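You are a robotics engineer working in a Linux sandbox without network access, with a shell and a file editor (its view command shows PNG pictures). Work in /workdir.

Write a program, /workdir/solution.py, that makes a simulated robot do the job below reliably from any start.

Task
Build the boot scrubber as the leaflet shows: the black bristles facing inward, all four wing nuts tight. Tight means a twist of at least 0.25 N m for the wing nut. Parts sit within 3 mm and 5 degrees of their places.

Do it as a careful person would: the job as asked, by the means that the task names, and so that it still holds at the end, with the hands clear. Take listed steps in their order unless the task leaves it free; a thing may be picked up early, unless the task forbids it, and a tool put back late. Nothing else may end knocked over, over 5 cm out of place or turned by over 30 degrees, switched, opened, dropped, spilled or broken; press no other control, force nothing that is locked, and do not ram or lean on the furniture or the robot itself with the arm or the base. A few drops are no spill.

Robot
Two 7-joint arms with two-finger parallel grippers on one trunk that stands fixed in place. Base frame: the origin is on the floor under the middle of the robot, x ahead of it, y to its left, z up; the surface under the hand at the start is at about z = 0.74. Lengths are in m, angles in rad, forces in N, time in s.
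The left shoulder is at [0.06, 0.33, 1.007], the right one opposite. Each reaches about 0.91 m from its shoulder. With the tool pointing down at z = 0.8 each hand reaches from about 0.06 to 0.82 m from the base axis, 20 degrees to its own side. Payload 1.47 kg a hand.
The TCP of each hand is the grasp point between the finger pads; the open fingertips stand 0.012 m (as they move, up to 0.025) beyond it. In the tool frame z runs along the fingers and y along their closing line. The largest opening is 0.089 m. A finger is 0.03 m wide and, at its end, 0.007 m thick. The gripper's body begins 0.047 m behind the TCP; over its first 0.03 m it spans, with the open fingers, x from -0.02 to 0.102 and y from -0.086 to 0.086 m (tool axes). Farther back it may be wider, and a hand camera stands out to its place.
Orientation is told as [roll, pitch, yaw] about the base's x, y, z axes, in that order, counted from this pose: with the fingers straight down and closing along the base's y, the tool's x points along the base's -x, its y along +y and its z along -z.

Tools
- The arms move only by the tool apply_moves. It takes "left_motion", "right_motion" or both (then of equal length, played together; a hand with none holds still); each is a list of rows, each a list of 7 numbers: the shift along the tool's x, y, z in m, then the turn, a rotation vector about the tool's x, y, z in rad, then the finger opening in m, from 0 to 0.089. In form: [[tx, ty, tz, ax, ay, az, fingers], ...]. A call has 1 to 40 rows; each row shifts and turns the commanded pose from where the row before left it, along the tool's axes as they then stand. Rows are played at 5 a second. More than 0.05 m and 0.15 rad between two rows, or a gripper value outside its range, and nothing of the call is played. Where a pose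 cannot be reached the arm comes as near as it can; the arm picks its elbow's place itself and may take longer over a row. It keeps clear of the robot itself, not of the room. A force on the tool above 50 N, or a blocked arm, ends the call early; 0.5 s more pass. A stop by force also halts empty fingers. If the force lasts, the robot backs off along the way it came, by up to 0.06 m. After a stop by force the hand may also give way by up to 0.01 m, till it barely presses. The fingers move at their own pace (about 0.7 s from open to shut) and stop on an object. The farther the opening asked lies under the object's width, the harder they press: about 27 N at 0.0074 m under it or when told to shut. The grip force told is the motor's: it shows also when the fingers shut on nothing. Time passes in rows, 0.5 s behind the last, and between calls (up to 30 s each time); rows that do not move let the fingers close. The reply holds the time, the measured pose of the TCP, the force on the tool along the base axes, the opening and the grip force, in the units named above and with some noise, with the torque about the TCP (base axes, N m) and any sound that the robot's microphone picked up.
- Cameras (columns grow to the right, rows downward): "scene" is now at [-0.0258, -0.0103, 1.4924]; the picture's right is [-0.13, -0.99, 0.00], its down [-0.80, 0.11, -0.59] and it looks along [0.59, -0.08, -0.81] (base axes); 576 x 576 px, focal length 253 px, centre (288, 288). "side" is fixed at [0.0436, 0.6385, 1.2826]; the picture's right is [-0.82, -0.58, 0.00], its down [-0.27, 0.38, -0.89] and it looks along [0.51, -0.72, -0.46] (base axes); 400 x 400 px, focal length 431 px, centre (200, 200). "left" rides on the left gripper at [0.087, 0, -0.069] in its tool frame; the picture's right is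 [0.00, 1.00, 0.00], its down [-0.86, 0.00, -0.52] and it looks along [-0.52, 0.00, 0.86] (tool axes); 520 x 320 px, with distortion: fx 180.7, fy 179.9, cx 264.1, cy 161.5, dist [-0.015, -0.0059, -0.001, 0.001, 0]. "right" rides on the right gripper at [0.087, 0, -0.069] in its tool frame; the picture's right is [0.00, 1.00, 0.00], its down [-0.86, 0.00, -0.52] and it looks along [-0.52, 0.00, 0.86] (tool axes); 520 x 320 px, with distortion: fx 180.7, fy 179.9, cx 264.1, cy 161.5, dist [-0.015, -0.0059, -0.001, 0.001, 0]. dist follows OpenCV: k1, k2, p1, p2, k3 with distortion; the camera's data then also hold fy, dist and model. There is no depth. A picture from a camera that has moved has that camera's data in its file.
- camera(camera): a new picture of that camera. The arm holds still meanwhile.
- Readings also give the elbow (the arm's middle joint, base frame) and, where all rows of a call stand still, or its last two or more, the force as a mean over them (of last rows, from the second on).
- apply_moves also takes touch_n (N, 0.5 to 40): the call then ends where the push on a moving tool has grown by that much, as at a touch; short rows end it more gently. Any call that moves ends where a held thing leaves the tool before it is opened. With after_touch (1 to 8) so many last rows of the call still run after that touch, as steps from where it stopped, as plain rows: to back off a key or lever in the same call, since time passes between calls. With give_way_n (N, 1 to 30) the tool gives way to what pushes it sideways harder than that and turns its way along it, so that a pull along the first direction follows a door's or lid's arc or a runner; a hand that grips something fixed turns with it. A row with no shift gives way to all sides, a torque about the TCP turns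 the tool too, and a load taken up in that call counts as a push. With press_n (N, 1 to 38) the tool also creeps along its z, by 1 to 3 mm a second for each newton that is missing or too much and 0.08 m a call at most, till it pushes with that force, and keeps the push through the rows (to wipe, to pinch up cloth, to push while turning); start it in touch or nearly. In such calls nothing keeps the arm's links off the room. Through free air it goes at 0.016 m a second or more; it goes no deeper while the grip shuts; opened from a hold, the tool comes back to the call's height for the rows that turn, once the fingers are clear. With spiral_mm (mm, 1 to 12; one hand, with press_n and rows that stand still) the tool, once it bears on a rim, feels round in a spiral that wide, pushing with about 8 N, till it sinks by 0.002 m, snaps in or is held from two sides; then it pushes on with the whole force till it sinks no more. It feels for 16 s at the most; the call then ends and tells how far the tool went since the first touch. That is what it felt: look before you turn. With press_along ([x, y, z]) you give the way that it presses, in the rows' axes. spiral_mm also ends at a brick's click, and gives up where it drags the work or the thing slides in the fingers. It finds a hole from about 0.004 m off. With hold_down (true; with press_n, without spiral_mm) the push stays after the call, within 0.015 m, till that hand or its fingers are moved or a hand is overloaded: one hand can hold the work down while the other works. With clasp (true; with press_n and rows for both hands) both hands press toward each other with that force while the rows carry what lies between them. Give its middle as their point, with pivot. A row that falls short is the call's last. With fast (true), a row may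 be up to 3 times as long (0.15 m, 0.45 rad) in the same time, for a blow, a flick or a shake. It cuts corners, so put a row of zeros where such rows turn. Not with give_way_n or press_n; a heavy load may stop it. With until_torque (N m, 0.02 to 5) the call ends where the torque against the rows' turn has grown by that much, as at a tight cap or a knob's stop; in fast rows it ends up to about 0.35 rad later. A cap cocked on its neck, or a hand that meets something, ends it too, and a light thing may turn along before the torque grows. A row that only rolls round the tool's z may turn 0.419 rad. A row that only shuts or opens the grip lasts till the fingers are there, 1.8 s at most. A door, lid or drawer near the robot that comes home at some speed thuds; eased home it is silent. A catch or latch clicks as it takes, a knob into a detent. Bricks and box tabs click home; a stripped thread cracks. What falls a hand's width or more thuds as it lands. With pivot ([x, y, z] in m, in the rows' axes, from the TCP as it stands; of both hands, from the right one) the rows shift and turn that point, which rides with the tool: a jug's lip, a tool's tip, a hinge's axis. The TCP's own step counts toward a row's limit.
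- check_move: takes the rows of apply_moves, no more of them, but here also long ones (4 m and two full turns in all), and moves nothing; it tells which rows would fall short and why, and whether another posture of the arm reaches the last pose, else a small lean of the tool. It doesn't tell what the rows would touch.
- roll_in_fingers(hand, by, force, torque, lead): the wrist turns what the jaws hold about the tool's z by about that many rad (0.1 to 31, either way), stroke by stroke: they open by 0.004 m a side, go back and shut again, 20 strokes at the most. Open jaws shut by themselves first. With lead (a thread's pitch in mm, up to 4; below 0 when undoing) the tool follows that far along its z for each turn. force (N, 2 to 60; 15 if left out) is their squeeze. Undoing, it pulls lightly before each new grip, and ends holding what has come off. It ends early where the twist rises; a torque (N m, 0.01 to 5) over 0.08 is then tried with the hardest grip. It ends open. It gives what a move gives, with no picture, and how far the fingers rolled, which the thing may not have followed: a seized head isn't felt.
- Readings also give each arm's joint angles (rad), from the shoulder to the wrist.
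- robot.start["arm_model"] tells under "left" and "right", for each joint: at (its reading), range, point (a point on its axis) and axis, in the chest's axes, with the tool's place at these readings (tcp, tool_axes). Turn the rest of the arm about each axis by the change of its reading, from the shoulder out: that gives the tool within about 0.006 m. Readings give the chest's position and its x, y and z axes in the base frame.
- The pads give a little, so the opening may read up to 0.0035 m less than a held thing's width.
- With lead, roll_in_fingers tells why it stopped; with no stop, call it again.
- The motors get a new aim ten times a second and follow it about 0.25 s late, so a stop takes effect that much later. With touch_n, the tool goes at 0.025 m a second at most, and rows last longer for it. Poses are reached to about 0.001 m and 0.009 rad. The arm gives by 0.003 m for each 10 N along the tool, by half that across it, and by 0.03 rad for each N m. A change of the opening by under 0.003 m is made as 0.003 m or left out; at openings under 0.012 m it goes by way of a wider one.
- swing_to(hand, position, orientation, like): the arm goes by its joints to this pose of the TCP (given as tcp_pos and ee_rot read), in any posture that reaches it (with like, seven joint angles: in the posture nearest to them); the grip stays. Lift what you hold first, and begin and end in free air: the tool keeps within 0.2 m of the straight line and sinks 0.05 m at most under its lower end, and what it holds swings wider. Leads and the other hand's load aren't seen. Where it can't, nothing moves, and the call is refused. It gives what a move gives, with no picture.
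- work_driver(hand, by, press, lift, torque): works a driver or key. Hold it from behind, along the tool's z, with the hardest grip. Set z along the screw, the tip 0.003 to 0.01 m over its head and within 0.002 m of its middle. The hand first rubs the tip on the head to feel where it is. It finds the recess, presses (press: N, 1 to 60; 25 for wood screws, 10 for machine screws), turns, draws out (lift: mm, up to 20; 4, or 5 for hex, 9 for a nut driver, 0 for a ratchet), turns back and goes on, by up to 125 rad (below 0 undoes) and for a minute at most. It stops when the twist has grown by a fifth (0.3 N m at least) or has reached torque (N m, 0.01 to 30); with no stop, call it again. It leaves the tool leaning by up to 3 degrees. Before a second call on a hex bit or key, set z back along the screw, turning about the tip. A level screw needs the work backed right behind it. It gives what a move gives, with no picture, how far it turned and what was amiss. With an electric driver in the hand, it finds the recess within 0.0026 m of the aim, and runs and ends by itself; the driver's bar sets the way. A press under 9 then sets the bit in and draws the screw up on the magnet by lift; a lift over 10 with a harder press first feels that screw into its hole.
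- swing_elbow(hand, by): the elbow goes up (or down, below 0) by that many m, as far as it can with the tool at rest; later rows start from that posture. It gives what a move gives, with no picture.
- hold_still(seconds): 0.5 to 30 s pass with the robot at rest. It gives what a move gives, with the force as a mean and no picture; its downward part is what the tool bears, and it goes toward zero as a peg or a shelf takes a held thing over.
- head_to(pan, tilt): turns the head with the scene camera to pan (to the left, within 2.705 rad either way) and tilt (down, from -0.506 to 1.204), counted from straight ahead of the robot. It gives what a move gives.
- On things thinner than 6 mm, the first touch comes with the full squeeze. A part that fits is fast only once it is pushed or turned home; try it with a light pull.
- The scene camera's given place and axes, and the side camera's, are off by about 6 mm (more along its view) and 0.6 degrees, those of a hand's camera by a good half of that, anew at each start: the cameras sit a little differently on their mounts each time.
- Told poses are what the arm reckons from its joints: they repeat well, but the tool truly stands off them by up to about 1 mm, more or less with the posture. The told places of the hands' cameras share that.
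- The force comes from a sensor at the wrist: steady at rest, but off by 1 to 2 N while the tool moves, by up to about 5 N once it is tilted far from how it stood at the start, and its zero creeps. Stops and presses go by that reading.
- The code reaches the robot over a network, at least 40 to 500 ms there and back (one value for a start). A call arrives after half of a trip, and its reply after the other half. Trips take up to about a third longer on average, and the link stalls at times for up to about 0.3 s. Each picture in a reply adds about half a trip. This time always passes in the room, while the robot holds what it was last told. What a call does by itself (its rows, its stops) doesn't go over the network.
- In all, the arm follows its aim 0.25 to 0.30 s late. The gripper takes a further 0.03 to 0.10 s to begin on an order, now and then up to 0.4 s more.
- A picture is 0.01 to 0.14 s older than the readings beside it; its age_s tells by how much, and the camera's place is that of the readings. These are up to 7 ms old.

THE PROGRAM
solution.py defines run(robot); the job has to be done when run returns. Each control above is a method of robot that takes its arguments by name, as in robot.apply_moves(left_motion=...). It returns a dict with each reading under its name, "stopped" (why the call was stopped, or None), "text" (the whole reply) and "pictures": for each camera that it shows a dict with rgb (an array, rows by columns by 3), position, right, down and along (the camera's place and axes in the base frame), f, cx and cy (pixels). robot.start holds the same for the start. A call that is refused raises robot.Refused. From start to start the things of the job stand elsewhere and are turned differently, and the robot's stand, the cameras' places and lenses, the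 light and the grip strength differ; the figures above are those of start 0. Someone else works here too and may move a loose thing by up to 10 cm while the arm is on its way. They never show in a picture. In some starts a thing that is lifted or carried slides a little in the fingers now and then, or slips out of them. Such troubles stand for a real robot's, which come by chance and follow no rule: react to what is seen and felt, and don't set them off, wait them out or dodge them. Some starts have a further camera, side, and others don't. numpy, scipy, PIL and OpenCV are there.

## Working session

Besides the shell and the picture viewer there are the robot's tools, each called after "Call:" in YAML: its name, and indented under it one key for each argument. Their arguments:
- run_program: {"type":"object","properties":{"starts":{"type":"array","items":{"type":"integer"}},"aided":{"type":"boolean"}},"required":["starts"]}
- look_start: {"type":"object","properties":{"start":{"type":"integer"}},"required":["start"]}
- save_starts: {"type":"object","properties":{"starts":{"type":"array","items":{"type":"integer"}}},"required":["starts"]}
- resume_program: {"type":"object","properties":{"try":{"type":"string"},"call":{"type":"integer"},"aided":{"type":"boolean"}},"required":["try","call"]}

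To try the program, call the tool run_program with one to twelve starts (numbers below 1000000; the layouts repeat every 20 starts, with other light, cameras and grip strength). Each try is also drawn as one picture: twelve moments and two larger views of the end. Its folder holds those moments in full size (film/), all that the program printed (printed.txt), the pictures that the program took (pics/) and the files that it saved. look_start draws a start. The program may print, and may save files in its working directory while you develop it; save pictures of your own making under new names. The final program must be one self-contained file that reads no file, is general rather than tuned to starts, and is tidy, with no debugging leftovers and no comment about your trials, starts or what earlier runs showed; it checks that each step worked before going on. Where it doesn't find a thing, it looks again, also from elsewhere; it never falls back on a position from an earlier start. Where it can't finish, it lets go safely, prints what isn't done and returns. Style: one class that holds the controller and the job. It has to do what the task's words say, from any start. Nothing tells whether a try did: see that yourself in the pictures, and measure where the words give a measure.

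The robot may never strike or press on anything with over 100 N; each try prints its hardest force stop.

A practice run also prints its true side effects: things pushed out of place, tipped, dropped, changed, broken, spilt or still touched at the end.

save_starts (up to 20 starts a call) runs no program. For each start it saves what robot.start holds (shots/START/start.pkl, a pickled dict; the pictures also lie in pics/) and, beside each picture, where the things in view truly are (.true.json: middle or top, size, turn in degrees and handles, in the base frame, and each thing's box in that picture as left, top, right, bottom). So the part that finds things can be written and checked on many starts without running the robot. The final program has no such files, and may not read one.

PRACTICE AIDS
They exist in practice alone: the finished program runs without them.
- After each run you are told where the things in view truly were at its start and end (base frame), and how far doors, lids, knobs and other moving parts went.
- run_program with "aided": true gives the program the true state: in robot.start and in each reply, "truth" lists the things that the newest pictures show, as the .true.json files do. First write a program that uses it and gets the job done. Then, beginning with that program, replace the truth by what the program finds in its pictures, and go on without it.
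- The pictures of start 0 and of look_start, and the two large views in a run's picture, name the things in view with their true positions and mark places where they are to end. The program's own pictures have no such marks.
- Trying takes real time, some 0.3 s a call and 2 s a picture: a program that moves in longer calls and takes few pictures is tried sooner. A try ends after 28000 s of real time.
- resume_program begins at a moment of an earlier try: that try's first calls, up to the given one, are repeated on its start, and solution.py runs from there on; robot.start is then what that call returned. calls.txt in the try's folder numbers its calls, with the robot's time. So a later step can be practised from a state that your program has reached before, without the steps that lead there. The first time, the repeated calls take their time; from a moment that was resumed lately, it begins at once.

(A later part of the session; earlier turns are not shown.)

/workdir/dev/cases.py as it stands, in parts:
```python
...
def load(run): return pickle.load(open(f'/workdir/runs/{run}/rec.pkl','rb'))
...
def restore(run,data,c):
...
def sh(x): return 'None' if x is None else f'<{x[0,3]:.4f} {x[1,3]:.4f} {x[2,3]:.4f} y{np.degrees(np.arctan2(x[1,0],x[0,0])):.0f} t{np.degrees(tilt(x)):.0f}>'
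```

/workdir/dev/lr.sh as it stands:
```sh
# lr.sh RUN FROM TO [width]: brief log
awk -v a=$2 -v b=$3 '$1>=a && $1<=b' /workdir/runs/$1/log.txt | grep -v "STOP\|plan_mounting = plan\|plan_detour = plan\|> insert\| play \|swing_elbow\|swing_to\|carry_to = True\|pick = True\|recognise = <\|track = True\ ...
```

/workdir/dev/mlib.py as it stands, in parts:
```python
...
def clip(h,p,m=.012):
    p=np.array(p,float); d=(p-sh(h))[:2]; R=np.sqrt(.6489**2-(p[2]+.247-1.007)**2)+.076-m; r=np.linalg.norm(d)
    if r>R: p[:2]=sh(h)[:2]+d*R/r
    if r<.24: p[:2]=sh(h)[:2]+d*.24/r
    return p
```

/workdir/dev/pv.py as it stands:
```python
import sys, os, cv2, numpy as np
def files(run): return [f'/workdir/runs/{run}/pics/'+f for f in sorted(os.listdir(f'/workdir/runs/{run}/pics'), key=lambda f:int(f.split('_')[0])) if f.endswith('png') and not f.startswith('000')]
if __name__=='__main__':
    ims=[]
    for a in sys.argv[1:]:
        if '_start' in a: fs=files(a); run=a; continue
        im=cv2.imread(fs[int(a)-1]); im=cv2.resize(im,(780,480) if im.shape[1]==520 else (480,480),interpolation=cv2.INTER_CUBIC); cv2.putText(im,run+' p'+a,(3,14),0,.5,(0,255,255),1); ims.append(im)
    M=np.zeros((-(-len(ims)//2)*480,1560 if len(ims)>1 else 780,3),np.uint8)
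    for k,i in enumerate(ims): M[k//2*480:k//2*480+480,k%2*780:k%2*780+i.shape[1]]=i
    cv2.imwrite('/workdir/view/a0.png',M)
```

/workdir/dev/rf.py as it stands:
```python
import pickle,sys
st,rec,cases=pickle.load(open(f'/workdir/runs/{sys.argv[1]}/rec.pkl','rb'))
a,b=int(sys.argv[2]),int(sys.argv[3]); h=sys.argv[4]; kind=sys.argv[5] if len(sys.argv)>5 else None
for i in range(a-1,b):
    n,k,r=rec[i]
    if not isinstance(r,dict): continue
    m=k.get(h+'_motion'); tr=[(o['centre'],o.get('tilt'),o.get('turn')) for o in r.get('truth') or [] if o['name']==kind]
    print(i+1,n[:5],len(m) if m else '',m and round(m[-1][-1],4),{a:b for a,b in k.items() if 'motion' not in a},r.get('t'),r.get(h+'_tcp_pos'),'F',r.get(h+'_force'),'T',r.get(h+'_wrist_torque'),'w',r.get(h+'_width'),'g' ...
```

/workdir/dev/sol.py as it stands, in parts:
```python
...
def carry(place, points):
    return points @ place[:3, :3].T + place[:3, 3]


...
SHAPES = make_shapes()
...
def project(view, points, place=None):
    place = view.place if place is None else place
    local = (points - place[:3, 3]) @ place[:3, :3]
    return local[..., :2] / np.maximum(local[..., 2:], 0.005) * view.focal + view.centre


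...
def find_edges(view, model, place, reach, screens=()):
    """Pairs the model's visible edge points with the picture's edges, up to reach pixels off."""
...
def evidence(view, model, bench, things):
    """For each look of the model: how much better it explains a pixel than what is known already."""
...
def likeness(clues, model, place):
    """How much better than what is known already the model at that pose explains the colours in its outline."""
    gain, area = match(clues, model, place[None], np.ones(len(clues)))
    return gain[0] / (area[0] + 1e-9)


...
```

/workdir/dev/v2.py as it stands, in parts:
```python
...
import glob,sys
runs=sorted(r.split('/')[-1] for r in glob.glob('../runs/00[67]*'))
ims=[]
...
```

View /workdir/view/a0.png

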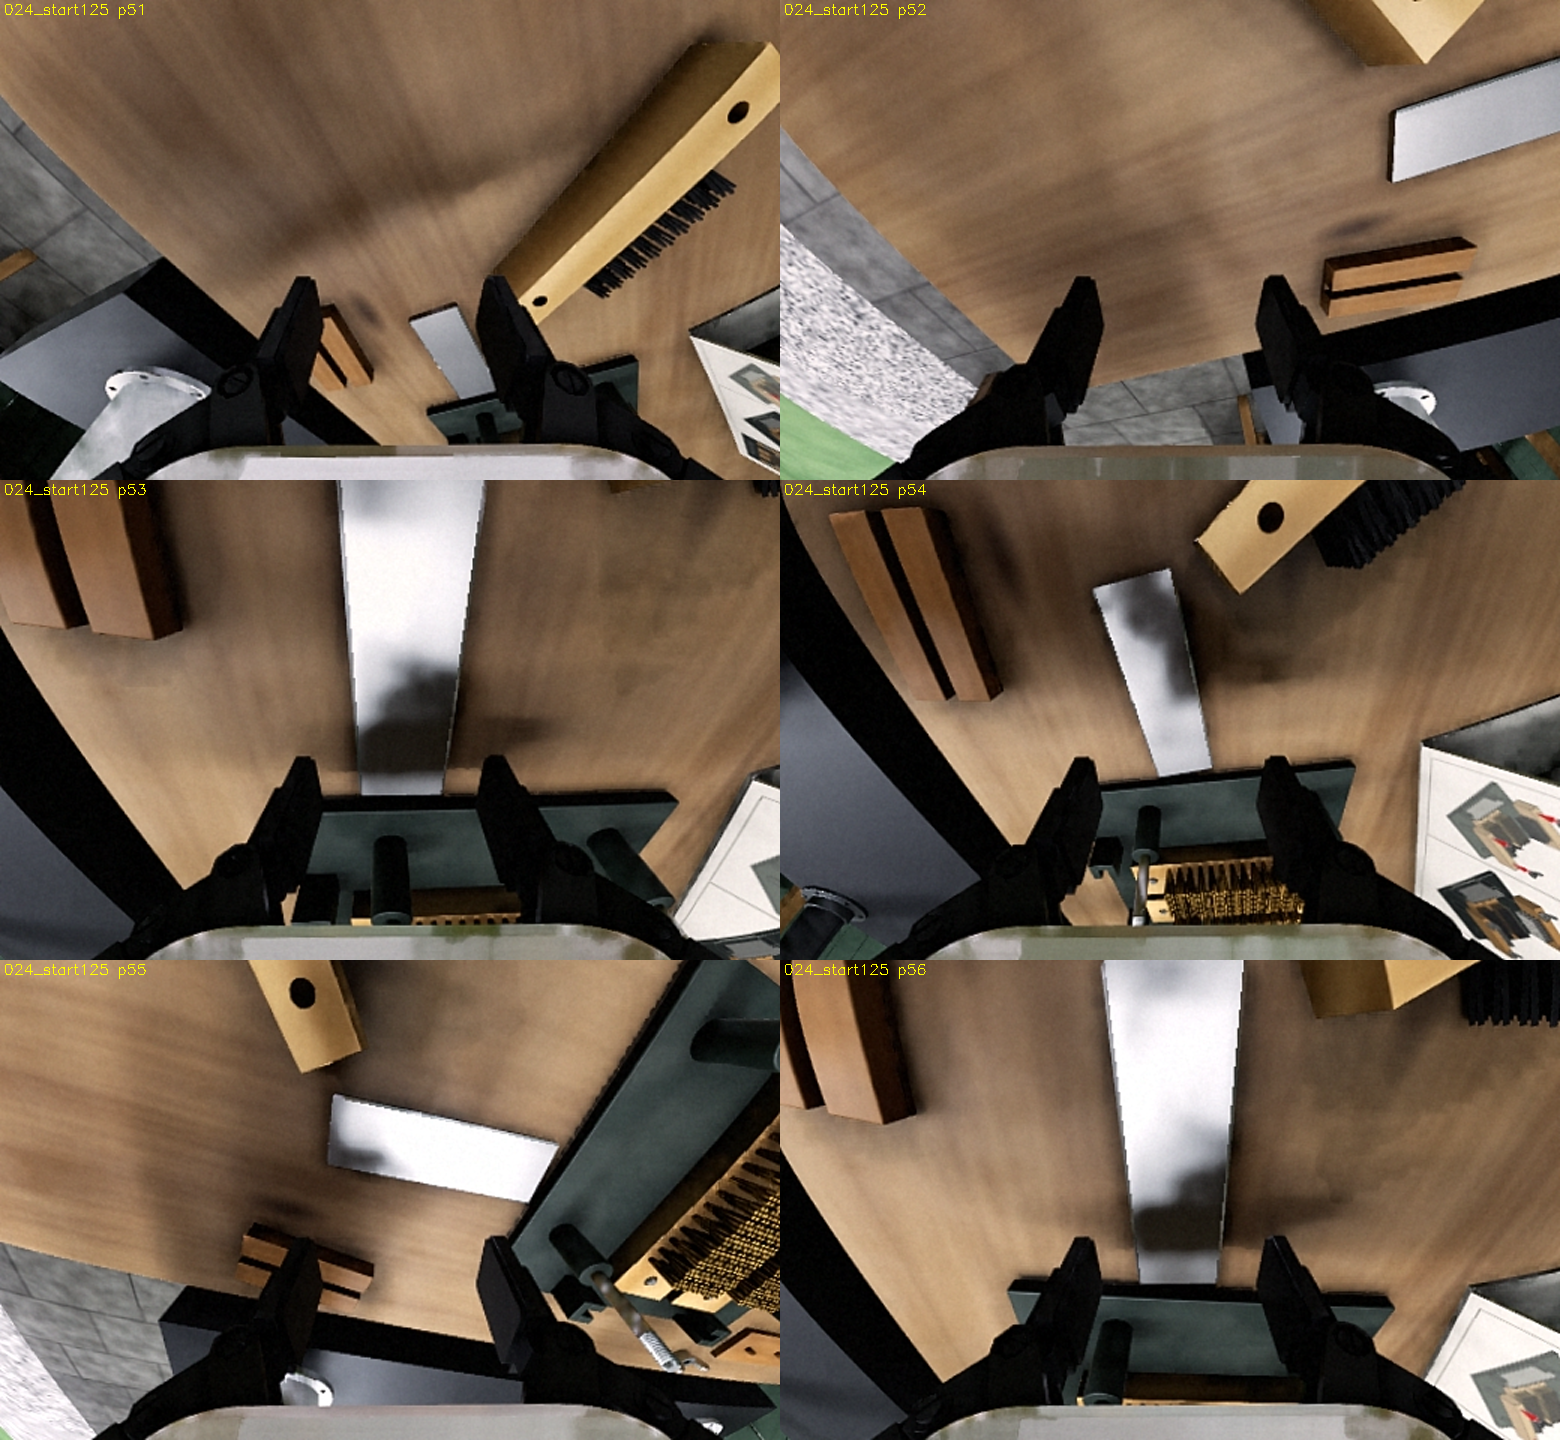

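```bash
cd /workdir/dev; grep -n "passed its limit" ../runs/*/log.txt | sed 's/(the readings.*one//; s/..\/runs\///' | cut -c1-200; sh lr.sh 024_start125 140 330 200 | grep -v CHECK
```

```text
009_start14/log.txt:28:down t=80.5 r [0.4158, -0.1116, 0.7847] [-0.003, 0.002, 3.124] F [-0.5, 0.3, 0.2] T [0.01, -0.07, -0.01] w 0.0502 20.8 q7 0.726 stopped in row 8 (right hand): the force on the t
017_start58/log.txt:689: 900 p180   1606    STOP stopped in row 3 (left hand): the force on the tool passed its limit at 50 N (the readings are from after the stop); the commanded pose is now the mea 
018_start75/log.txt:338: 465 p 80    942     STOP stopped in row 17 (left hand): the force on the tool passed its limit at 50 N (the readings are from after the stop); the commanded pose is now the me
023_start101/log.txt:267: 284 p 77    562    STOP stopped in row 1 (left hand): the force on the tool passed its limit at 50 N (the readings are from after the stop); the commanded pose is now the mea
024_start125/log.txt:214: 215 p 53    419    STOP stopped in row 1 (left hand): the force on the tool passed its limit at 83 N (the readings are from after the stop); the commanded pose is now the mea
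 141 p 40 265 mh B<.335 .049 .807 y89 t0> hold<.000 .007 -.049 y-0 t9> ERR[-3 -2 -2.5] tt10
 145 p 40 280 lower = .026 
 147 p 41 281 mh B<.336 .048 .785 y89 t0> hold<.000 .007 -.049 y-0 t9> ERR[-3 -2 -2.2] tt10
 151 p 41 291 lower = .025 
 153 p 42 292 mh B<.336 .049 .785 y90 t0> hold<.000 .007 -.049 y-0 t9> ERR[-3 -2 -2.5] tt9
 157 p 42 303 lower = .025 
 159 p 43 304 mh B<.337 .049 .784 y89 t0> hold<.000 .007 -.049 y-0 t9> ERR[-3 -2 -3.1] tt10
 163 p 43 315 lower = .025 
 165 p 44 317 mh B<.335 .048 .784 y89 t0> hold<.000 .007 -.049 y-0 t9> ERR[-3 -2 -3.3] tt9
 169 p 44 328 lower = .025 
 171 p 45 329 mh B<.336 .050 .784 y89 t0> hold<.000 .007 -.049 y-0 t9> ERR[-3 -2 -3.3] tt10
 175 p 45 340 lower = .024 
 176 p 45 341 insert = False B<.336 .050 .784 y89 t0> hold<.000 .007 -.049 y-0 t9>
 181 p 45 356 set_down = None B<.375 .474 .736 y59 t0>
 185 p 47 362 inspect B<.341 .497 .740 y60 t90> ERR[ 0 0 -2.5] tt90
 185 p 47 362 plan_mounting = None B<.341 .497 .740 y60 t90>
 188 p 47 362 PICK plan(left c7 seatNone ax2 w0.045 op0.071 gc1 <.341 .451 .763 y60 t168> tw3 -> <.460 .000 .960 y-0 t135> tw3.5)
 197 p 49 380 mh B<.341 .497 .748 y60 t90> hold<-.032 -.023 -.046 y-179 t90> ERR[ 0 1 -6.8] tt90
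 197 p 49 380 > pass_on B<.341 .497 .748 y60 t90> plan(left c7 seatNone ax2 w0.045 op0.071 gc1 <.341 .451 .763 y60 t168> tw3 -> <.460 .000 .960 y-0 t135> tw3.5)
 199 p 50 389 mh = False B<.493 -.015 .911 y-13 t45> hold<-.032 -.023 -.046 y-179 t90> ERR[36 17 17.1] tt135
 199 p 50 389 pass_on = None B<.493 -.015 .911 y-13 t45> hold<-.032 -.023 -.046 y-179 t90>
 200 p 50 396 SOUND heard: thud
 201 p 50 397 carry_to = False B<.357 .452 .740 y54 t88>
 201 p 50 397 set_down = None B<.357 .452 .740 y54 t88>
 205 p 52 403 inspect B<.363 .250 .736 y90 t88> ERR[-1 -9 -5.4] tt90
 205 p 52 403 plan_mounting = None B<.363 .250 .736 y90 t88>
 208 p 52 403 PICK plan(left c7 seatNone ax2 w0.045 op0.071 gc1 <.386 .214 .760 y91 t178> tw5 -> <.460 .000 .960 y-0 t135> tw3.5)
 217 p 53 422 pick = False B<.366 .250 .737 y90 t87>
 221 p 55 428 inspect B<.388 .258 .743 y95 t90> ERR[1 0 0.4] tt90
 221 p 55 428 plan_scoop = None B<.388 .258 .743 y95 t90>
 221 p 55 428 plan_mounting = None B<.388 .258 .743 y95 t90>
 223 p 55 428 PICK plan(left c7 seatNone ax2 w0.045 op0.071 gc1 <.414 .224 .764 y95 t180> tw5 -> <.460 .000 .960 y-0 t135> tw3.5)
 231 p 57 443 mh = False B<.388 .258 .743 y95 t90> hold<-.036 -.022 -.021 y180 t90> ERR[-1 0 0.2] tt90
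 234 p 57 447 pick = False B<.388 .258 .743 y95 t90>
 238 p 59 453 inspect B<.392 .257 .743 y95 t90> ERR[ 1. -0 0.9] tt90
 238 p 59 453 plan_mounting = None B<.392 .257 .743 y95 t90>
 241 p 59 453 PICK plan(left c7 seatNone ax2 w0.045 op0.071 gc1 <.418 .223 .765 y95 t180> tw5 -> <.460 .000 .960 y-0 t135> tw3.5)
 250 p 61 470 mh B<.391 .257 .762 y95 t90> hold<-.035 -.022 -.022 y179 t90> ERR[-0 -0 0.1] tt90
 250 p 61 470 > pass_on B<.391 .257 .762 y95 t90> plan(left c7 seatNone ax2 w0.045 op0.071 gc1 <.418 .223 .765 y95 t180> tw5 -> <.460 .000 .960 y-0 t135> tw3.5)
 252 p 62 478 mh B<.495 -.001 .927 y-0 t45> hold<-.035 -.021 -.023 y179 t90> ERR[-0 -1 -0.3] tt135
 260 p 62 501 pass_on = namespace(cost=np.float64(2.1128089557237737), seat=0, local=array([[-0. , 1. , 0. , -0.11 ],
 262 p 63 509 mh B<.336 .050 .836 y-90 t0> hold<.036 -.000 -.050 y-179 t0> ERR[ 0 1 -0.2] tt180
 264 p 64 512 mh B<.337 .048 .807 y-90 t0> hold<.036 -.000 -.050 y-179 t0> ERR[1 1 0.1] tt180
 267 p 64 525 lower = .000 
 267 p 64 525 insert B<.337 .049 .751 y-89 t0> hold<.036 -.000 -.050 y-179 t0>
 274 p 66 537 inspect B<.337 .049 .750 y90 t0> ERR[ 1 1 -1.2] tt180
 274 p 66 537 seat_of = 0 B<.337 .049 .750 y90 t0>
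 274 p 66 537 mount = None 
 274 p 66 537 > mount SI
 278 p 68 546 inspect SI<.449 -.274 .738 y-6 t0> ERR[ 1 -0 -1.4] tt0
 279 p 68 546 PICK plan(right c0 seat0 ax1 w0.056 op0.082 gc0 <.451 -.260 .766 y-6 t180> tw3 -> <.447 -.041 .819 y0 t179> tw3.8)
 286 p 70 557 mh SI<.449 -.274 .759 y-6 t0> hold<-.000 .014 -.027 y179 t0> ERR[ 0 0 -0.8] tt0
 288 p 71 564 mh SI<.447 -.055 .880 y0 t0> hold<-.000 .014 -.027 y179 t0> ERR[ 0 0 -1.7] tt0
 290 p 72 567 mh SI<.448 -.057 .854 y0 t0> hold<-.000 .014 -.028 y179 t0> ERR[ 0 -0 -1. ] tt0
 295 p 72 591 lower = -.001 
 295 p 72 591 insert SI<.447 -.056 .790 y0 t0> hold<-.000 .014 -.028 y179 t0>
 301 p 74 602 inspect SI<.448 -.056 .791 y0 t0> ERR[ 1 -0 -0.5] tt0
 301 p 74 602 seat_of = 0 SI<.448 -.056 .791 y0 t0>
 301 p 74 602 mount = None 
 301 p 74 602 > mount SI
 307 p 76 616 inspect SI<.519 .382 .739 y-144 t0> ERR[ 0 0 -0.7] tt0
 308 p 76 616 PICK plan(left c0 seat1 ax1 w0.056 op0.082 gc0 <.527 .371 .766 y35 t180> tw3 -> <.447 .139 .819 y0 t179> tw3.6)
 315 p 78 629 mh SI<.519 .383 .759 y-144 t0> hold<.000 -.014 -.027 y0 t0> ERR[ 0 0 -0.7] tt0
 317 p 79 634 mh SI<.447 .153 .881 y-179 t0> hold<.000 -.014 -.027 y0 t0> ERR[ 0 -0 -0.9] tt0
 319 p 80 637 mh SI<.447 .153 .853 y179 t0> hold<.000 -.014 -.027 y0 t0> ERR[ 0 -0 -1.1] tt0
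 322 p 80 652 lower = -.000 
 322 p 80 652 insert SI<.446 .155 .791 y179 t0> hold<.000 -.014 -.027 y0 t0>
 328 p 82 662 inspect SI<.446 .154 .791 y179 t0> ERR[ 0 0 -0.9] tt0
 328 p 82 662 seat_of = 1 SI<.446 .154 .791 y179 t0>
 328 p 82 662 mount = None 
 328 p 82 662 > mount N
```

```bash
cd /workdir/dev; awk '$1>=112 && $1<=182' ../runs/024_start125/log.txt | grep -v "CHECK\|track_frame\| play \|STOP.*changed" | cut -c1-250; python rf.py 024_start125 124 147 left "mud bar" | cut -c1-230
```

```text
 112 p 34    214    measure_hold = True  mud bar<0.3362 0.0485 0.8075 y-90.1 t0.0> hold<-0.0000 -0.0004 -0.0506 y-0.2 t0.0> ERR[ 0.2 -1.5 -3. ] tt0 cpu0.0 sup [0.5] 1
 116 p 34    230    lower = 0.0238  cpu0.0
 116 p 34    230   insert = True  mud bar<0.3365 0.0486 0.7757 y-89.6 t0.0> hold<-0.0000 -0.0004 -0.0506 y-0.2 t0.0> cpu0.2
 122 p 36    239    recognise = <0.3293 0.0481 0.7503 y89.9 t9.5>  mud bar<0.3365 0.0486 0.7757 y-89.6 t0.0> cpu0.5 sup [0.4, 0.89, 0.9, 0.9, 0.9] 5
 122 p 36    239   inspect = True  mud bar<0.3293 0.0481 0.7503 y89.9 t9.5> ERR[-2.9 -2.1 -1.5] tt0 cpu0.6
 122 p 36    239   seat_of = None  mud bar<0.3293 0.0481 0.7503 y89.9 t9.5> cpu0.0
 124 p 36    247       swing_to right [-0.642, -0.86, -0.035, 2.485, -0.024, 1.517, -2.211] [-0.0921, -0.2189, 1.2381]
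 130 p 36    247   plan_mounting = plan(left c1.3 seat0 ax1 w0.009 op0.035 gc1.0 <0.3353 0.0479 0.8004 y-90.0 t180.0> tw2.4 -> <0.3349 0.0497 0.8023 y-89.9 t170.4> tw2.4)  mud bar<0.3293 0.0481 0.7503 y89.9 t9.5> cpu0.3
 130 p 36    247   > pick mud bar<0.3293 0.0481 0.7503 y89.9 t9.5> plan(left c1.3 seat0 ax1 w0.009 op0.035 gc1.0 <0.3353 0.0479 0.8004 y-90.0 t180.0> tw2.4 -> <0.3349 0.0497 0.8023 y-89.9 t170.4> tw2.4)
 132 p 37    253    track = True  mud bar<0.3282 0.0481 0.7506 y90.0 t9.6> ERR[-4.1 -2.6 -1.2] tt0 cpu0.0 sup [0.7] 1
 137 p 38    260    measure_hold = True  mud bar<0.3287 0.0483 0.7693 y89.7 t9.3> hold<0.0002 0.0071 -0.0500 y-0.4 t9.5> ERR[-3.8 -2.4 -1.5] tt1 cpu0.0 sup [0.6] 1
 137 p 38    260   pick = True  mud bar<0.3287 0.0483 0.7693 y89.7 t9.3> hold<0.0002 0.0071 -0.0500 y-0.4 t9.5> cpu0.1
 137 p 38    260   > insert mud bar<0.3287 0.0483 0.7693 y89.7 t9.3> plan(left c1.3 seat0 ax1 w0.009 op0.035 gc1.0 <0.3353 0.0479 0.8004 y-90.0 t180.0> tw2.4 -> <0.3349 0.0497 0.8023 y-89.9 t170.4> tw2.4)
 138 p 38    262    carry_to = True  mud bar<0.3361 0.0496 0.8365 y90.2 t0.1> hold<0.0002 0.0071 -0.0500 y-0.4 t9.5> cpu0.0
 139 p 39    262    measure_hold = True  mud bar<0.3360 0.0496 0.8365 y90.3 t0.1> hold<0.0002 0.0072 -0.0500 y-0.3 t9.5> ERR[-3.  -2.3 -2. ] tt10 cpu0.0 sup [0.53] 1
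 141 p 40    265    measure_hold = True  mud bar<0.3356 0.0495 0.8070 y89.5 t0.1> hold<0.0002 0.0078 -0.0499 y-0.6 t9.5> ERR[-3.4 -2.5 -2.5] tt10 cpu0.0 sup [0.48] 1
 145 p 40    280    lower = 0.0261  cpu0.0
 147 p 41    281    measure_hold = True  mud bar<0.3363 0.0486 0.7853 y89.5 t0.4> hold<0.0002 0.0078 -0.0499 y-0.7 t9.5> ERR[-3.8 -2.5 -2.2] tt10 cpu0.0 sup [0.55] 1
 151 p 41    291    lower = 0.0256  cpu0.0
 153 p 42    292    measure_hold = True  mud bar<0.3363 0.0496 0.7850 y90.0 t0.1> hold<0.0002 0.0076 -0.0499 y-0.7 t9.5> ERR[-3.7 -2.3 -2.5] tt9 cpu0.0 sup [0.61] 1
 157 p 42    303    lower = 0.0255  cpu0.0
 159 p 43    304    measure_hold = True  mud bar<0.3372 0.0498 0.7844 y89.6 t0.2> hold<0.0002 0.0077 -0.0499 y-0.7 t9.5> ERR[-3.9 -2.1 -3.1] tt10 cpu0.0 sup [0.59] 1
 163 p 43    315    lower = 0.0252  cpu0.0
 165 p 44    317    measure_hold = True  mud bar<0.3359 0.0483 0.7842 y89.8 t0.4> hold<0.0002 0.0076 -0.0499 y-0.8 t9.5> ERR[-3.1 -2.8 -3.3] tt9 cpu0.0 sup [0.58] 1
 169 p 44    328    lower = 0.0250  cpu0.0
 171 p 45    329    measure_hold = True  mud bar<0.3366 0.0505 0.7842 y89.6 t0.3> hold<0.0002 0.0076 -0.0499 y-0.8 t9.5> ERR[-3.5 -2.4 -3.3] tt10 cpu0.0 sup [0.58] 1
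 175 p 45    340    lower = 0.0247  cpu0.0
 176 p 45    341   insert = False  mud bar<0.3366 0.0505 0.7842 y89.6 t0.3> hold<0.0002 0.0076 -0.0499 y-0.8 t9.5> cpu0.5
 177 p 45    347    carry_to = True  mud bar<0.3749 0.4746 0.7748 y60.2 t0.5> hold<0.0002 0.0076 -0.0499 y-0.8 t9.5> cpu0.0
 181 p 45    356   set_down = None  mud bar<0.3754 0.4748 0.7368 y59.8 t0.2> cpu0.1
124 swing  None {'hand': 'right', 'position': [0.24, -0.48, 1.05], 'like': [-0.62, -0.86, 0.0, 2.49, 0.0, 1.52, -2.2], 'orientation': [0.0, 0.0, -1.5947382761967033]} 247.2 [0.2401, 0.48, 1.0498] F [0.3, -0.2, 0.3] T [0.04, 0.05, 
125 check 5 0.0605 {} None None F None T None w None g None  [([0.336, 0.05, 0.774], 0, None)]
126 check 5 0.0605 {} None None F None T None w None g None  [([0.336, 0.05, 0.774], 0, None)]
127 check 5 0.0605 {} None None F None T None w None g None  [([0.336, 0.05, 0.774], 0, None)]
128 check 5 0.0605 {} None None F None T None w None g None  [([0.336, 0.05, 0.774], 0, None)]
129 check 5 0.0605 {} None None F None T None w None g None  [([0.336, 0.05, 0.774], 0, None)]
130 check 5 0.0605 {} None None F None T None w None g None  [([0.336, 0.05, 0.774], 0, None)]
131 apply 20 0.0348 {} 252.9 [0.3342, 0.047, 0.8382] F [0.1, -0.1, 0.0] T [0.02, 0.02, 0.01] w 0.0344 g 0.0  [([0.336, 0.05, 0.774], 0, None)]
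132 camer  None {'camera': 'left'} None None F None T None w None g None  [([0.336, 0.05, 0.774], 0, None)]
133 apply 2 0.0348 {'touch_n': 6} 254.6 [0.3342, 0.0472, 0.8267] F [0.2, 0.0, 0.1] T [0.0, 0.04, 0.0] w 0.0344 g 0.0  [([0.336, 0.05, 0.774], 0, None)]
134 apply 6 0.0348 {'touch_n': 6} 256.7 [0.3348, 0.0467, 0.8003] F [0.0, -0.1, 0.2] T [0.03, 0.01, 0.0] w 0.0344 g 0.0  [([0.336, 0.05, 0.774], 0, None)]
135 apply 1 0.0 {} 258.0 [0.3358, 0.0469, 0.8005] F [4.1, -0.4, 0.2] T [0.02, -0.05, -0.19] w 0.0059 g 27.8  [([0.336, 0.05, 0.775], 1, None)]
136 apply 5 0.0 {} 259.7 [0.3354, 0.0469, 0.8193] F [3.8, -0.4, -3.2] T [-0.07, -0.07, -0.22] w 0.0059 g 27.7  [([0.336, 0.05, 0.793], 1, None)]
137 camer  None {'camera': 'left'} None None F None T None w None g None  [([0.336, 0.05, 0.793], 1, None)]
138 apply 7 0.0 {} 262.0 [0.3349, 0.05, 0.887] F [-0.1, -0.1, -2.2] T [0.01, 0.03, 0.0] w 0.0059 g 27.3  [([0.339, 0.052, 0.861], 10, None)]
139 camer  None {'camera': 'left'} None None F None T None w None g None  [([0.339, 0.052, 0.861], 10, None)]
140 apply 7 0.0 {'touch_n': 5} 264.6 [0.3351, 0.0498, 0.8575] F [0.0, 0.0, -2.4] T [0.0, 0.03, 0.0] w 0.0059 g 27.3  [([0.339, 0.052, 0.832], 10, None)]
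141 camer  None {'camera': 'left'} None None F None T None w None g None  [([0.339, 0.052, 0.832], 10, None)]
142 apply 2 0.0 {} 266.0 [0.3365, 0.0498, 0.8555] F [0.0, 0.0, -2.1] T [0.01, 0.03, 0.0] w 0.0059 g 27.3  [([0.341, 0.052, 0.83], 10, None)]
143 apply 40 0.0 {'touch_n': 4} 272.0 [0.3359, 0.0498, 0.8306] F [0.0, 0.1, -2.2] T [-0.01, 0.03, 0.01] w 0.0059 g 27.7  (left hand): the force on the tool changed by as muc [([0.34, 0.052, 0.805], 10, None)]
144 apply 27 0.0 {'touch_n': 15} 278.1 [0.3355, 0.0492, 0.8289] F [-0.2, 0.1, -2.4] T [-0.02, 0.01, 0.0] w 0.0059 g 27.0  [([0.34, 0.052, 0.803], 10, None)]
145 apply 30 0.0 {'touch_n': 4} 279.5 [0.3355, 0.0493, 0.8284] F [-0.2, 0.4, -2.2] T [-0.06, 0.01, -0.01] w 0.0059 g 27.8 (left hand): the force on the tool changed by as much [([0.34, 0.052, 0.803], 10, None)]
146 apply 2 0.0 {} 280.6 [0.3356, 0.0486, 0.8358] F [0.1, 0.2, -2.6] T [-0.02, 0.03, 0.0] w 0.0059 g 27.6  [([0.34, 0.051, 0.81], 10, None)]
147 camer  None {'camera': 'left'} None None F None T None w None g None  [([0.34, 0.051, 0.81], 10, None)]
```

```bash
cd /workdir/dev; cat > t_b1.py <<'EOF'
from cases import *
import cv2
def draw(view,model,place,col,img,S):
    e=find_edges(view,model,place,1.5)
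    if e is None: return
    for p in project(view,carry(place,e.points)): cv2.circle(img,tuple(np.round((p+0.5)*S).astype(int)),1,col,-1)
run,n=sys.argv[1],int(sys.argv[2]); data=load(run)
c=next(c for c in data[2] if c['name']=='recognise' and c['n']==n)
job,(views,thing,radius,guesses)=restore(run,data,c)
model=SHAPES[thing.kind]; out=[]
print([sh(g) for g in guesses], sh(c['result']), [o for o in c['truth'] if o['name']==thing.kind])
for v in views:
    S=3; img=cv2.resize(v.rgb.astype(np.uint8),None,fx=S,fy=S,interpolation=cv2.INTER_CUBIC); raw=img.copy()
    draw(v,model,guesses[-1],(0,255,0),img,S); draw(v,model,c['result'],(255,0,0),img,S)
    cx,cy=(project(v,carry(c['result'],model.middle))*S).astype(int); x0=int(np.clip(cx-390,0,1560-780)); y0=int(np.clip(cy-300,0,960-600))
    out.append(np.hstack([raw[y0:y0+600,x0:x0+780],img[y0:y0+600,x0:x0+780]]))
Image.fromarray(np.vstack(out)).save('/workdir/view/a0.png')
EOF
python t_b1.py 024_start125 122; awk '$1>=100 && $1<=122' ../runs/024_start125/log.txt | grep -v "CHECK\| play \|STOP.*changed" | cut -c1-250
```

```text
['<0.3365 0.0486 0.7757 y-90 t0>', '<0.3374 0.0495 0.7518 y-90 t0>'] <0.3293 0.0481 0.7503 y90 t9> [{'name': 'mud bar', 'centre': [0.336, 0.05, 0.774], 'size': [0.14, 0.006, 0.045], 'yaw': -90.0, 'tilt': 0, 'foot_top_z': [0.752, 0.797]}]
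 101 p 30    200       swing_elbow right [1.114, 0.983, 0.246, 0.977, -0.222, 1.206, -0.077] [0.169, -0.0801, 1.1272]
 102 p 31    200    track = True  mud bar<0.2852 0.3260 0.7409 y-98.5 t0.1> ERR[ 0.2 -2.  -2.6] tt0 cpu0.0 sup [0.81] 1
 108 p 32    207    measure_hold = True  mud bar<0.2847 0.3259 0.7607 y-98.2 t0.2> hold<0.0000 0.0002 -0.0506 y-0.0 t0.0> ERR[ 0.7 -2.  -2.8] tt0 cpu0.0 sup [0.56] 1
 108 p 32    207   pick = True  mud bar<0.2847 0.3259 0.7607 y-98.2 t0.2> hold<0.0000 0.0002 -0.0506 y-0.0 t0.0> cpu0.1
 108 p 32    207   > insert mud bar<0.2847 0.3259 0.7607 y-98.2 t0.2> plan(right c2.5 seat0 ax1 w0.006 op0.032 gc0.7 <0.2854 0.3261 0.7916 y81.2 t180.0> tw3.0 -> <0.3376 0.0489 0.8025 y90.0 t179.9> tw2.5)
 109 p 32    212    carry_to = True  mud bar<0.3382 0.0487 0.8344 y-89.9 t0.0> hold<0.0000 0.0002 -0.0506 y-0.0 t0.0> cpu0.0
 110 p 33    212    measure_hold = True  mud bar<0.3381 0.0487 0.8344 y-89.9 t0.0> hold<-0.0000 0.0001 -0.0506 y-0.0 t0.0> ERR[ 1.1 -1.3 -3.1] tt0 cpu0.0 sup [0.51] 1
 110 p 33    212    track_frame = True frame<0.4470 0.0494 0.7400 y0.3 t0.1> cpu0.0 sup [0.79] 1
 112 p 34    214    measure_hold = True  mud bar<0.3362 0.0485 0.8075 y-90.1 t0.0> hold<-0.0000 -0.0004 -0.0506 y-0.2 t0.0> ERR[ 0.2 -1.5 -3. ] tt0 cpu0.0 sup [0.5] 1
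 112 p 34    214    track_frame = True frame<0.4469 0.0493 0.7400 y0.2 t0.1> cpu0.0 sup [0.83] 1
 116 p 34    230    lower = 0.0238  cpu0.0
 116 p 34    230   insert = True  mud bar<0.3365 0.0486 0.7757 y-89.6 t0.0> hold<-0.0000 -0.0004 -0.0506 y-0.2 t0.0> cpu0.2
 122 p 36    239    track_frame = True frame<0.4474 0.0496 0.7400 y0.1 t0.1> cpu0.1 sup [0.77] 1
 122 p 36    239    recognise = <0.3293 0.0481 0.7503 y89.9 t9.5>  mud bar<0.3365 0.0486 0.7757 y-89.6 t0.0> cpu0.5 sup [0.4, 0.89, 0.9, 0.9, 0.9] 5
 122 p 36    239   inspect = True  mud bar<0.3293 0.0481 0.7503 y89.9 t9.5> ERR[-2.9 -2.1 -1.5] tt0 cpu0.6
 122 p 36    239   seat_of = None  mud bar<0.3293 0.0481 0.7503 y89.9 t9.5> cpu0.0
```

View /workdir/view/a0.png

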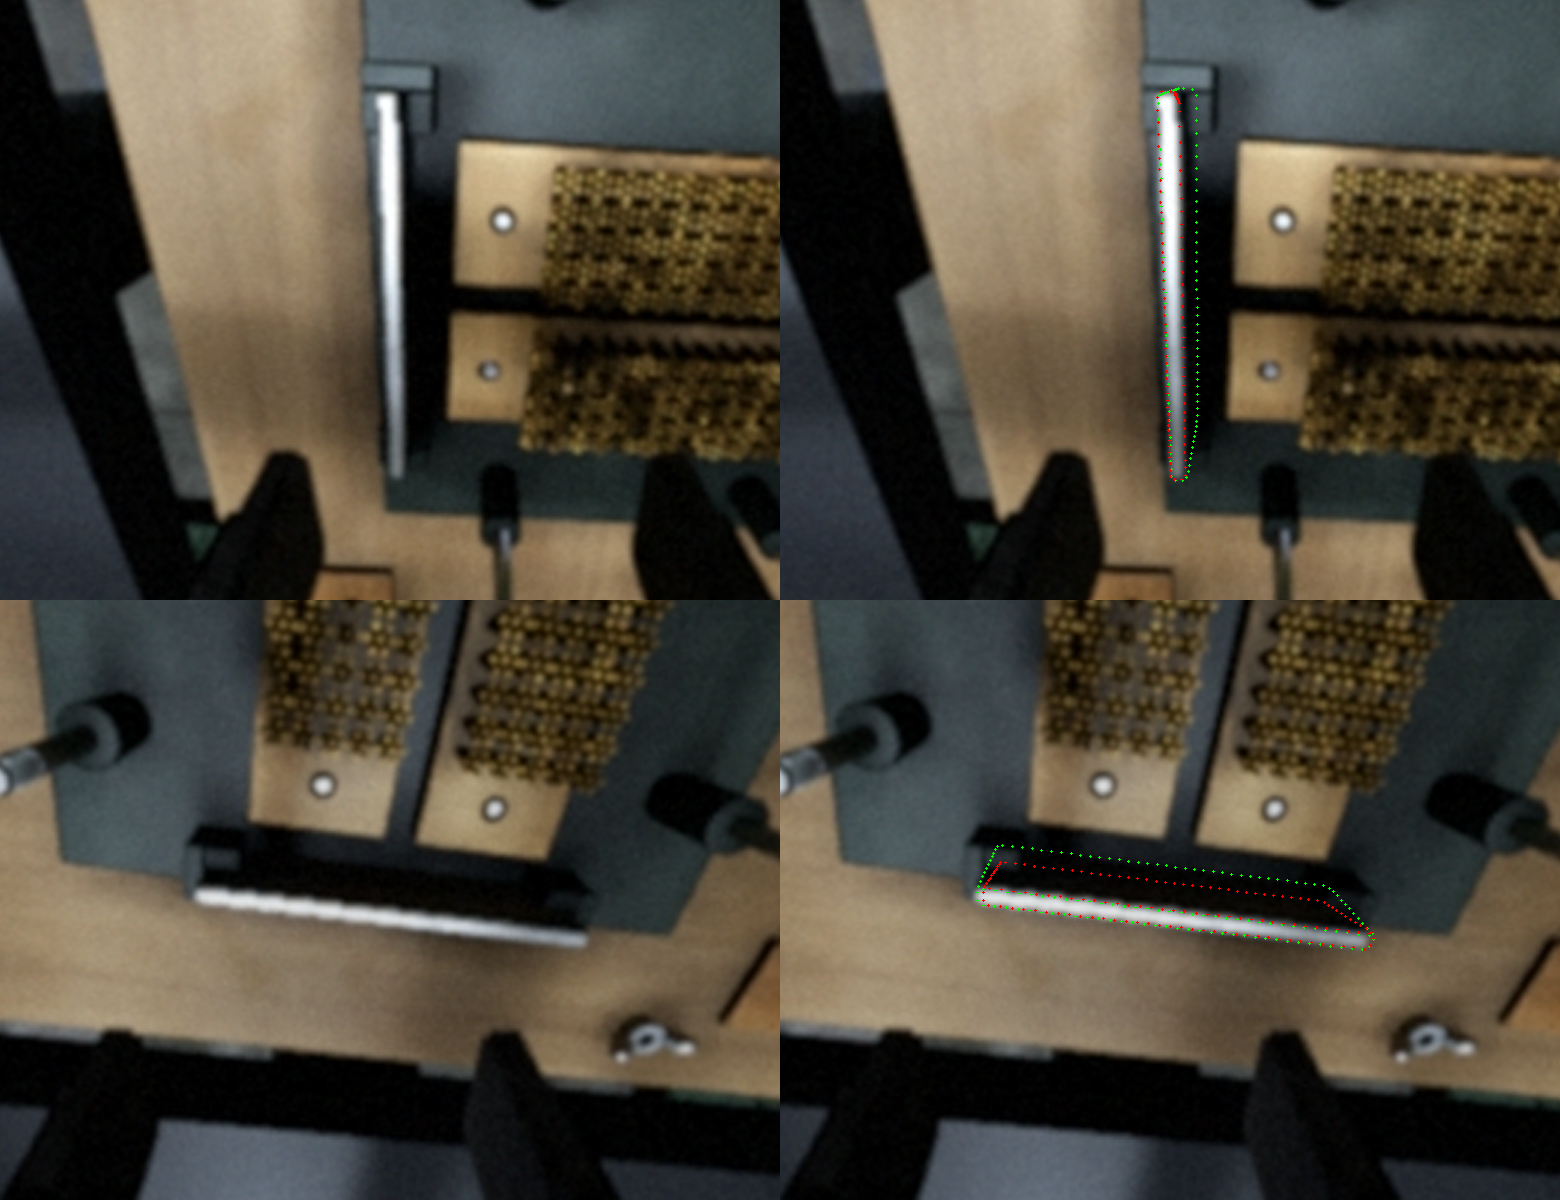

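```bash
cd /workdir/dev; cat > t_lk.py <<'EOF'
from cases import *
import glob
for run in sorted(p.split('/')[-1] for p in glob.glob('/workdir/runs/024_*')+glob.glob('/workdir/runs/022_start8*')):
    data=load(run); out={}
    for c in data[2]:
        if c['name']!='recognise' or c['result'] is None: continue
        job,(views,thing,radius,guesses)=restore(run,data,c)
        model=SHAPES[thing.kind]; others=[o for o in job.things if o is not thing]
        place=c['result']
        if thing.kind=='mud bar' and len(guesses)>1: place=guesses[-1]
        clues=[evidence(v,model,job.bench,others) for v in views]
        tr=[o for o in c['truth'] if o['name']==thing.kind]; err=min([np.linalg.norm(carry(place,model.middle)-o['centre']) for o in tr],default=1)
        out.setdefault(thing.kind[:4]+('*' if len(guesses)>1 else ''),[]).append(f"{likeness(clues,model,place):.1f}"+('!' if err>0.01 else ''))
    print(run[2:],'; '.join(k+' '+' '.join(v[:9]) for k,v in out.items()),flush=True)
EOF
timeout 560 python t_lk.py
```

```text
2_start80 sole 1.6 1.8 1.6; sole* 2.3 1.8; mud  1.2; mud * 1.2; side 1.8 2.1 2.0; side* 1.6 0.9; wing 1.8 2.0 0.3 -0.7! -1.5! -1.5! -1.8! -1.7! -1.7!; wing* 1.2 1.4 1.0 1.2
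2_start84 sole 1.6 1.6 2.0; sole* 1.6 1.8; mud  1.2; mud * 0.4; side 2.1 2.4; side* 1.8 1.6; wing 1.9 1.9 2.0 1.9 1.9 1.8 1.7; wing* 0.7 1.3 0.8 1.2 1.0 1.3 1.0 1.1
2_start86 sole 1.9 1.8; sole* 2.0 1.6; mud  1.2; mud * 0.7; side 1.5 2.3; side* 1.5 1.2; wing 1.9 1.8 1.9 1.7 1.9 2.4; wing* 0.9 1.2 1.3 1.4 0.9 0.6 0.9 0.5
2_start88 sole 1.9 2.0; sole* 2.2 2.1; mud  0.9; mud * 1.3; side 2.3 2.0; side* 1.0 1.5; wing 2.0 1.9 1.6 1.9; wing* 1.2 0.9 1.3 1.1 0.9 0.7 1.1 1.3
2_start89 sole 1.8 2.4 2.5; sole* 2.0 2.1 2.0; mud  1.1; mud * 0.2; side 2.1 1.9 0.4; side* 1.2 1.2; wing 2.1 1.7 1.9 2.0 2.2 2.4 2.4 2.2 2.1; wing* 0.8 1.3 1.3 0.4 1.2 1.2
4_start121 sole 1.0 1.5 1.8; sole* 2.1 1.8; mud  1.3; mud * 1.4; side 1.3 2.6; side* 0.6 1.7; wing 1.8 2.2 1.6 2.0; wing* 1.4 1.4 1.0 1.5 1.3 1.0 1.7 1.4
4_start122 sole 1.8 1.9; sole* 2.1 2.0; mud  1.0; mud * 0.1; side 1.7 2.2; side* 1.2 1.6; wing 1.7 2.2 2.0 1.8; wing* 0.9 1.0 1.1 1.1 1.4 1.3 0.8 0.2
4_start124 sole 1.9 2.0; sole* 1.8 1.9; mud  1.3; mud * 0.1; side 1.8 2.4; side* 1.4 1.2; wing 1.8 1.8 1.8 1.9 1.9 1.9; wing* 1.3 0.8 0.7 0.7 0.9 1.3 1.0 0.2
4_start125 sole 1.1 1.6; sole* 1.9 1.6; mud  1.5 3.0 2.3! 3.0 2.9; mud * -0.2 0.0; side 1.4 2.1; side* 1.6 1.5; wing 2.0 2.2 2.1 1.7 1.6; wing* 0.8 1.0 1.3 0.3 0.8 0.9 0.4 0.3
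4_start127 sole 1.8 1.8; sole* 1.9 1.7; mud  1.3; mud * 0.0; side 1.6 1.9; side* 1.3 1.1; wing 2.3 1.6 1.7 1.8; wing* 0.9 0.9 1.2 0.7 0.9 0.7 0.9 0.2
4_start129 sole 1.8 2.3; sole* 1.9 2.0; mud  1.1; mud * 0.7; side 2.1 2.0; side* 1.3 0.8; wing 1.7 1.8 1.8 1.6 1.7; wing* 0.7 1.2 0.8 0.3 0.8 0.8 1.2 0.5
4_start131 sole 1.7 2.1; sole* 2.0 1.8; mud  1.3; mud * 0.1; side 1.6 1.8; side* 1.0 1.1; wing 2.0 1.9 2.0 1.9 2.2 1.9; wing* 1.7 1.7 1.3 0.5 1.0 0.8 0.8 0.8
4_start133 sole 1.7 1.5; sole* 2.0 2.0; mud  1.3; mud * 0.7; side 1.6 2.4; side* 1.1 1.2; wing 2.1 2.0 1.8 1.7; wing* 1.2 0.5 1.3 1.3 0.9 0.6 1.4 0.9
4_start134 sole 1.0 2.1; sole* 1.8 2.0; mud  1.3; mud * 0.7; side 2.2 1.9; side* 1.1 1.5; wing 2.2 2.1 1.6 0.3! 0.5! 1.6 2.1; wing* 1.0 0.8 1.2 1.1 0.7 0.8 1.5 1.0
4_start135 sole 1.7 1.7; sole* 2.0 2.1 1.7; mud  1.0; mud * 0.4; side 1.8 1.8 2.3 2.1; side* 1.0 1.3; wing 2.3 2.2 1.9 1.7 1.9 1.9; wing* 0.9 1.4 0.7 0.8 1.2 1.2 0.9 0.6
4_start137 sole 1.9 1.4; sole* 2.2 2.0; mud  1.2; mud * 1.3; side 2.0 1.1; side* 1.7 1.2; wing 2.1 1.2 2.2 2.0; wing* 1.3 1.4 1.4 1.5 0.9 1.0 1.5 1.1
4_start139 sole 1.6 2.1; sole* 1.8 1.8; mud  1.3; mud * 0.5; side 2.2 1.8; side* 1.3 1.5; wing 1.6 2.0 2.1 1.1; wing* 1.0 1.3 1.8 1.2 0.9 1.2 1.0 0.4
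```

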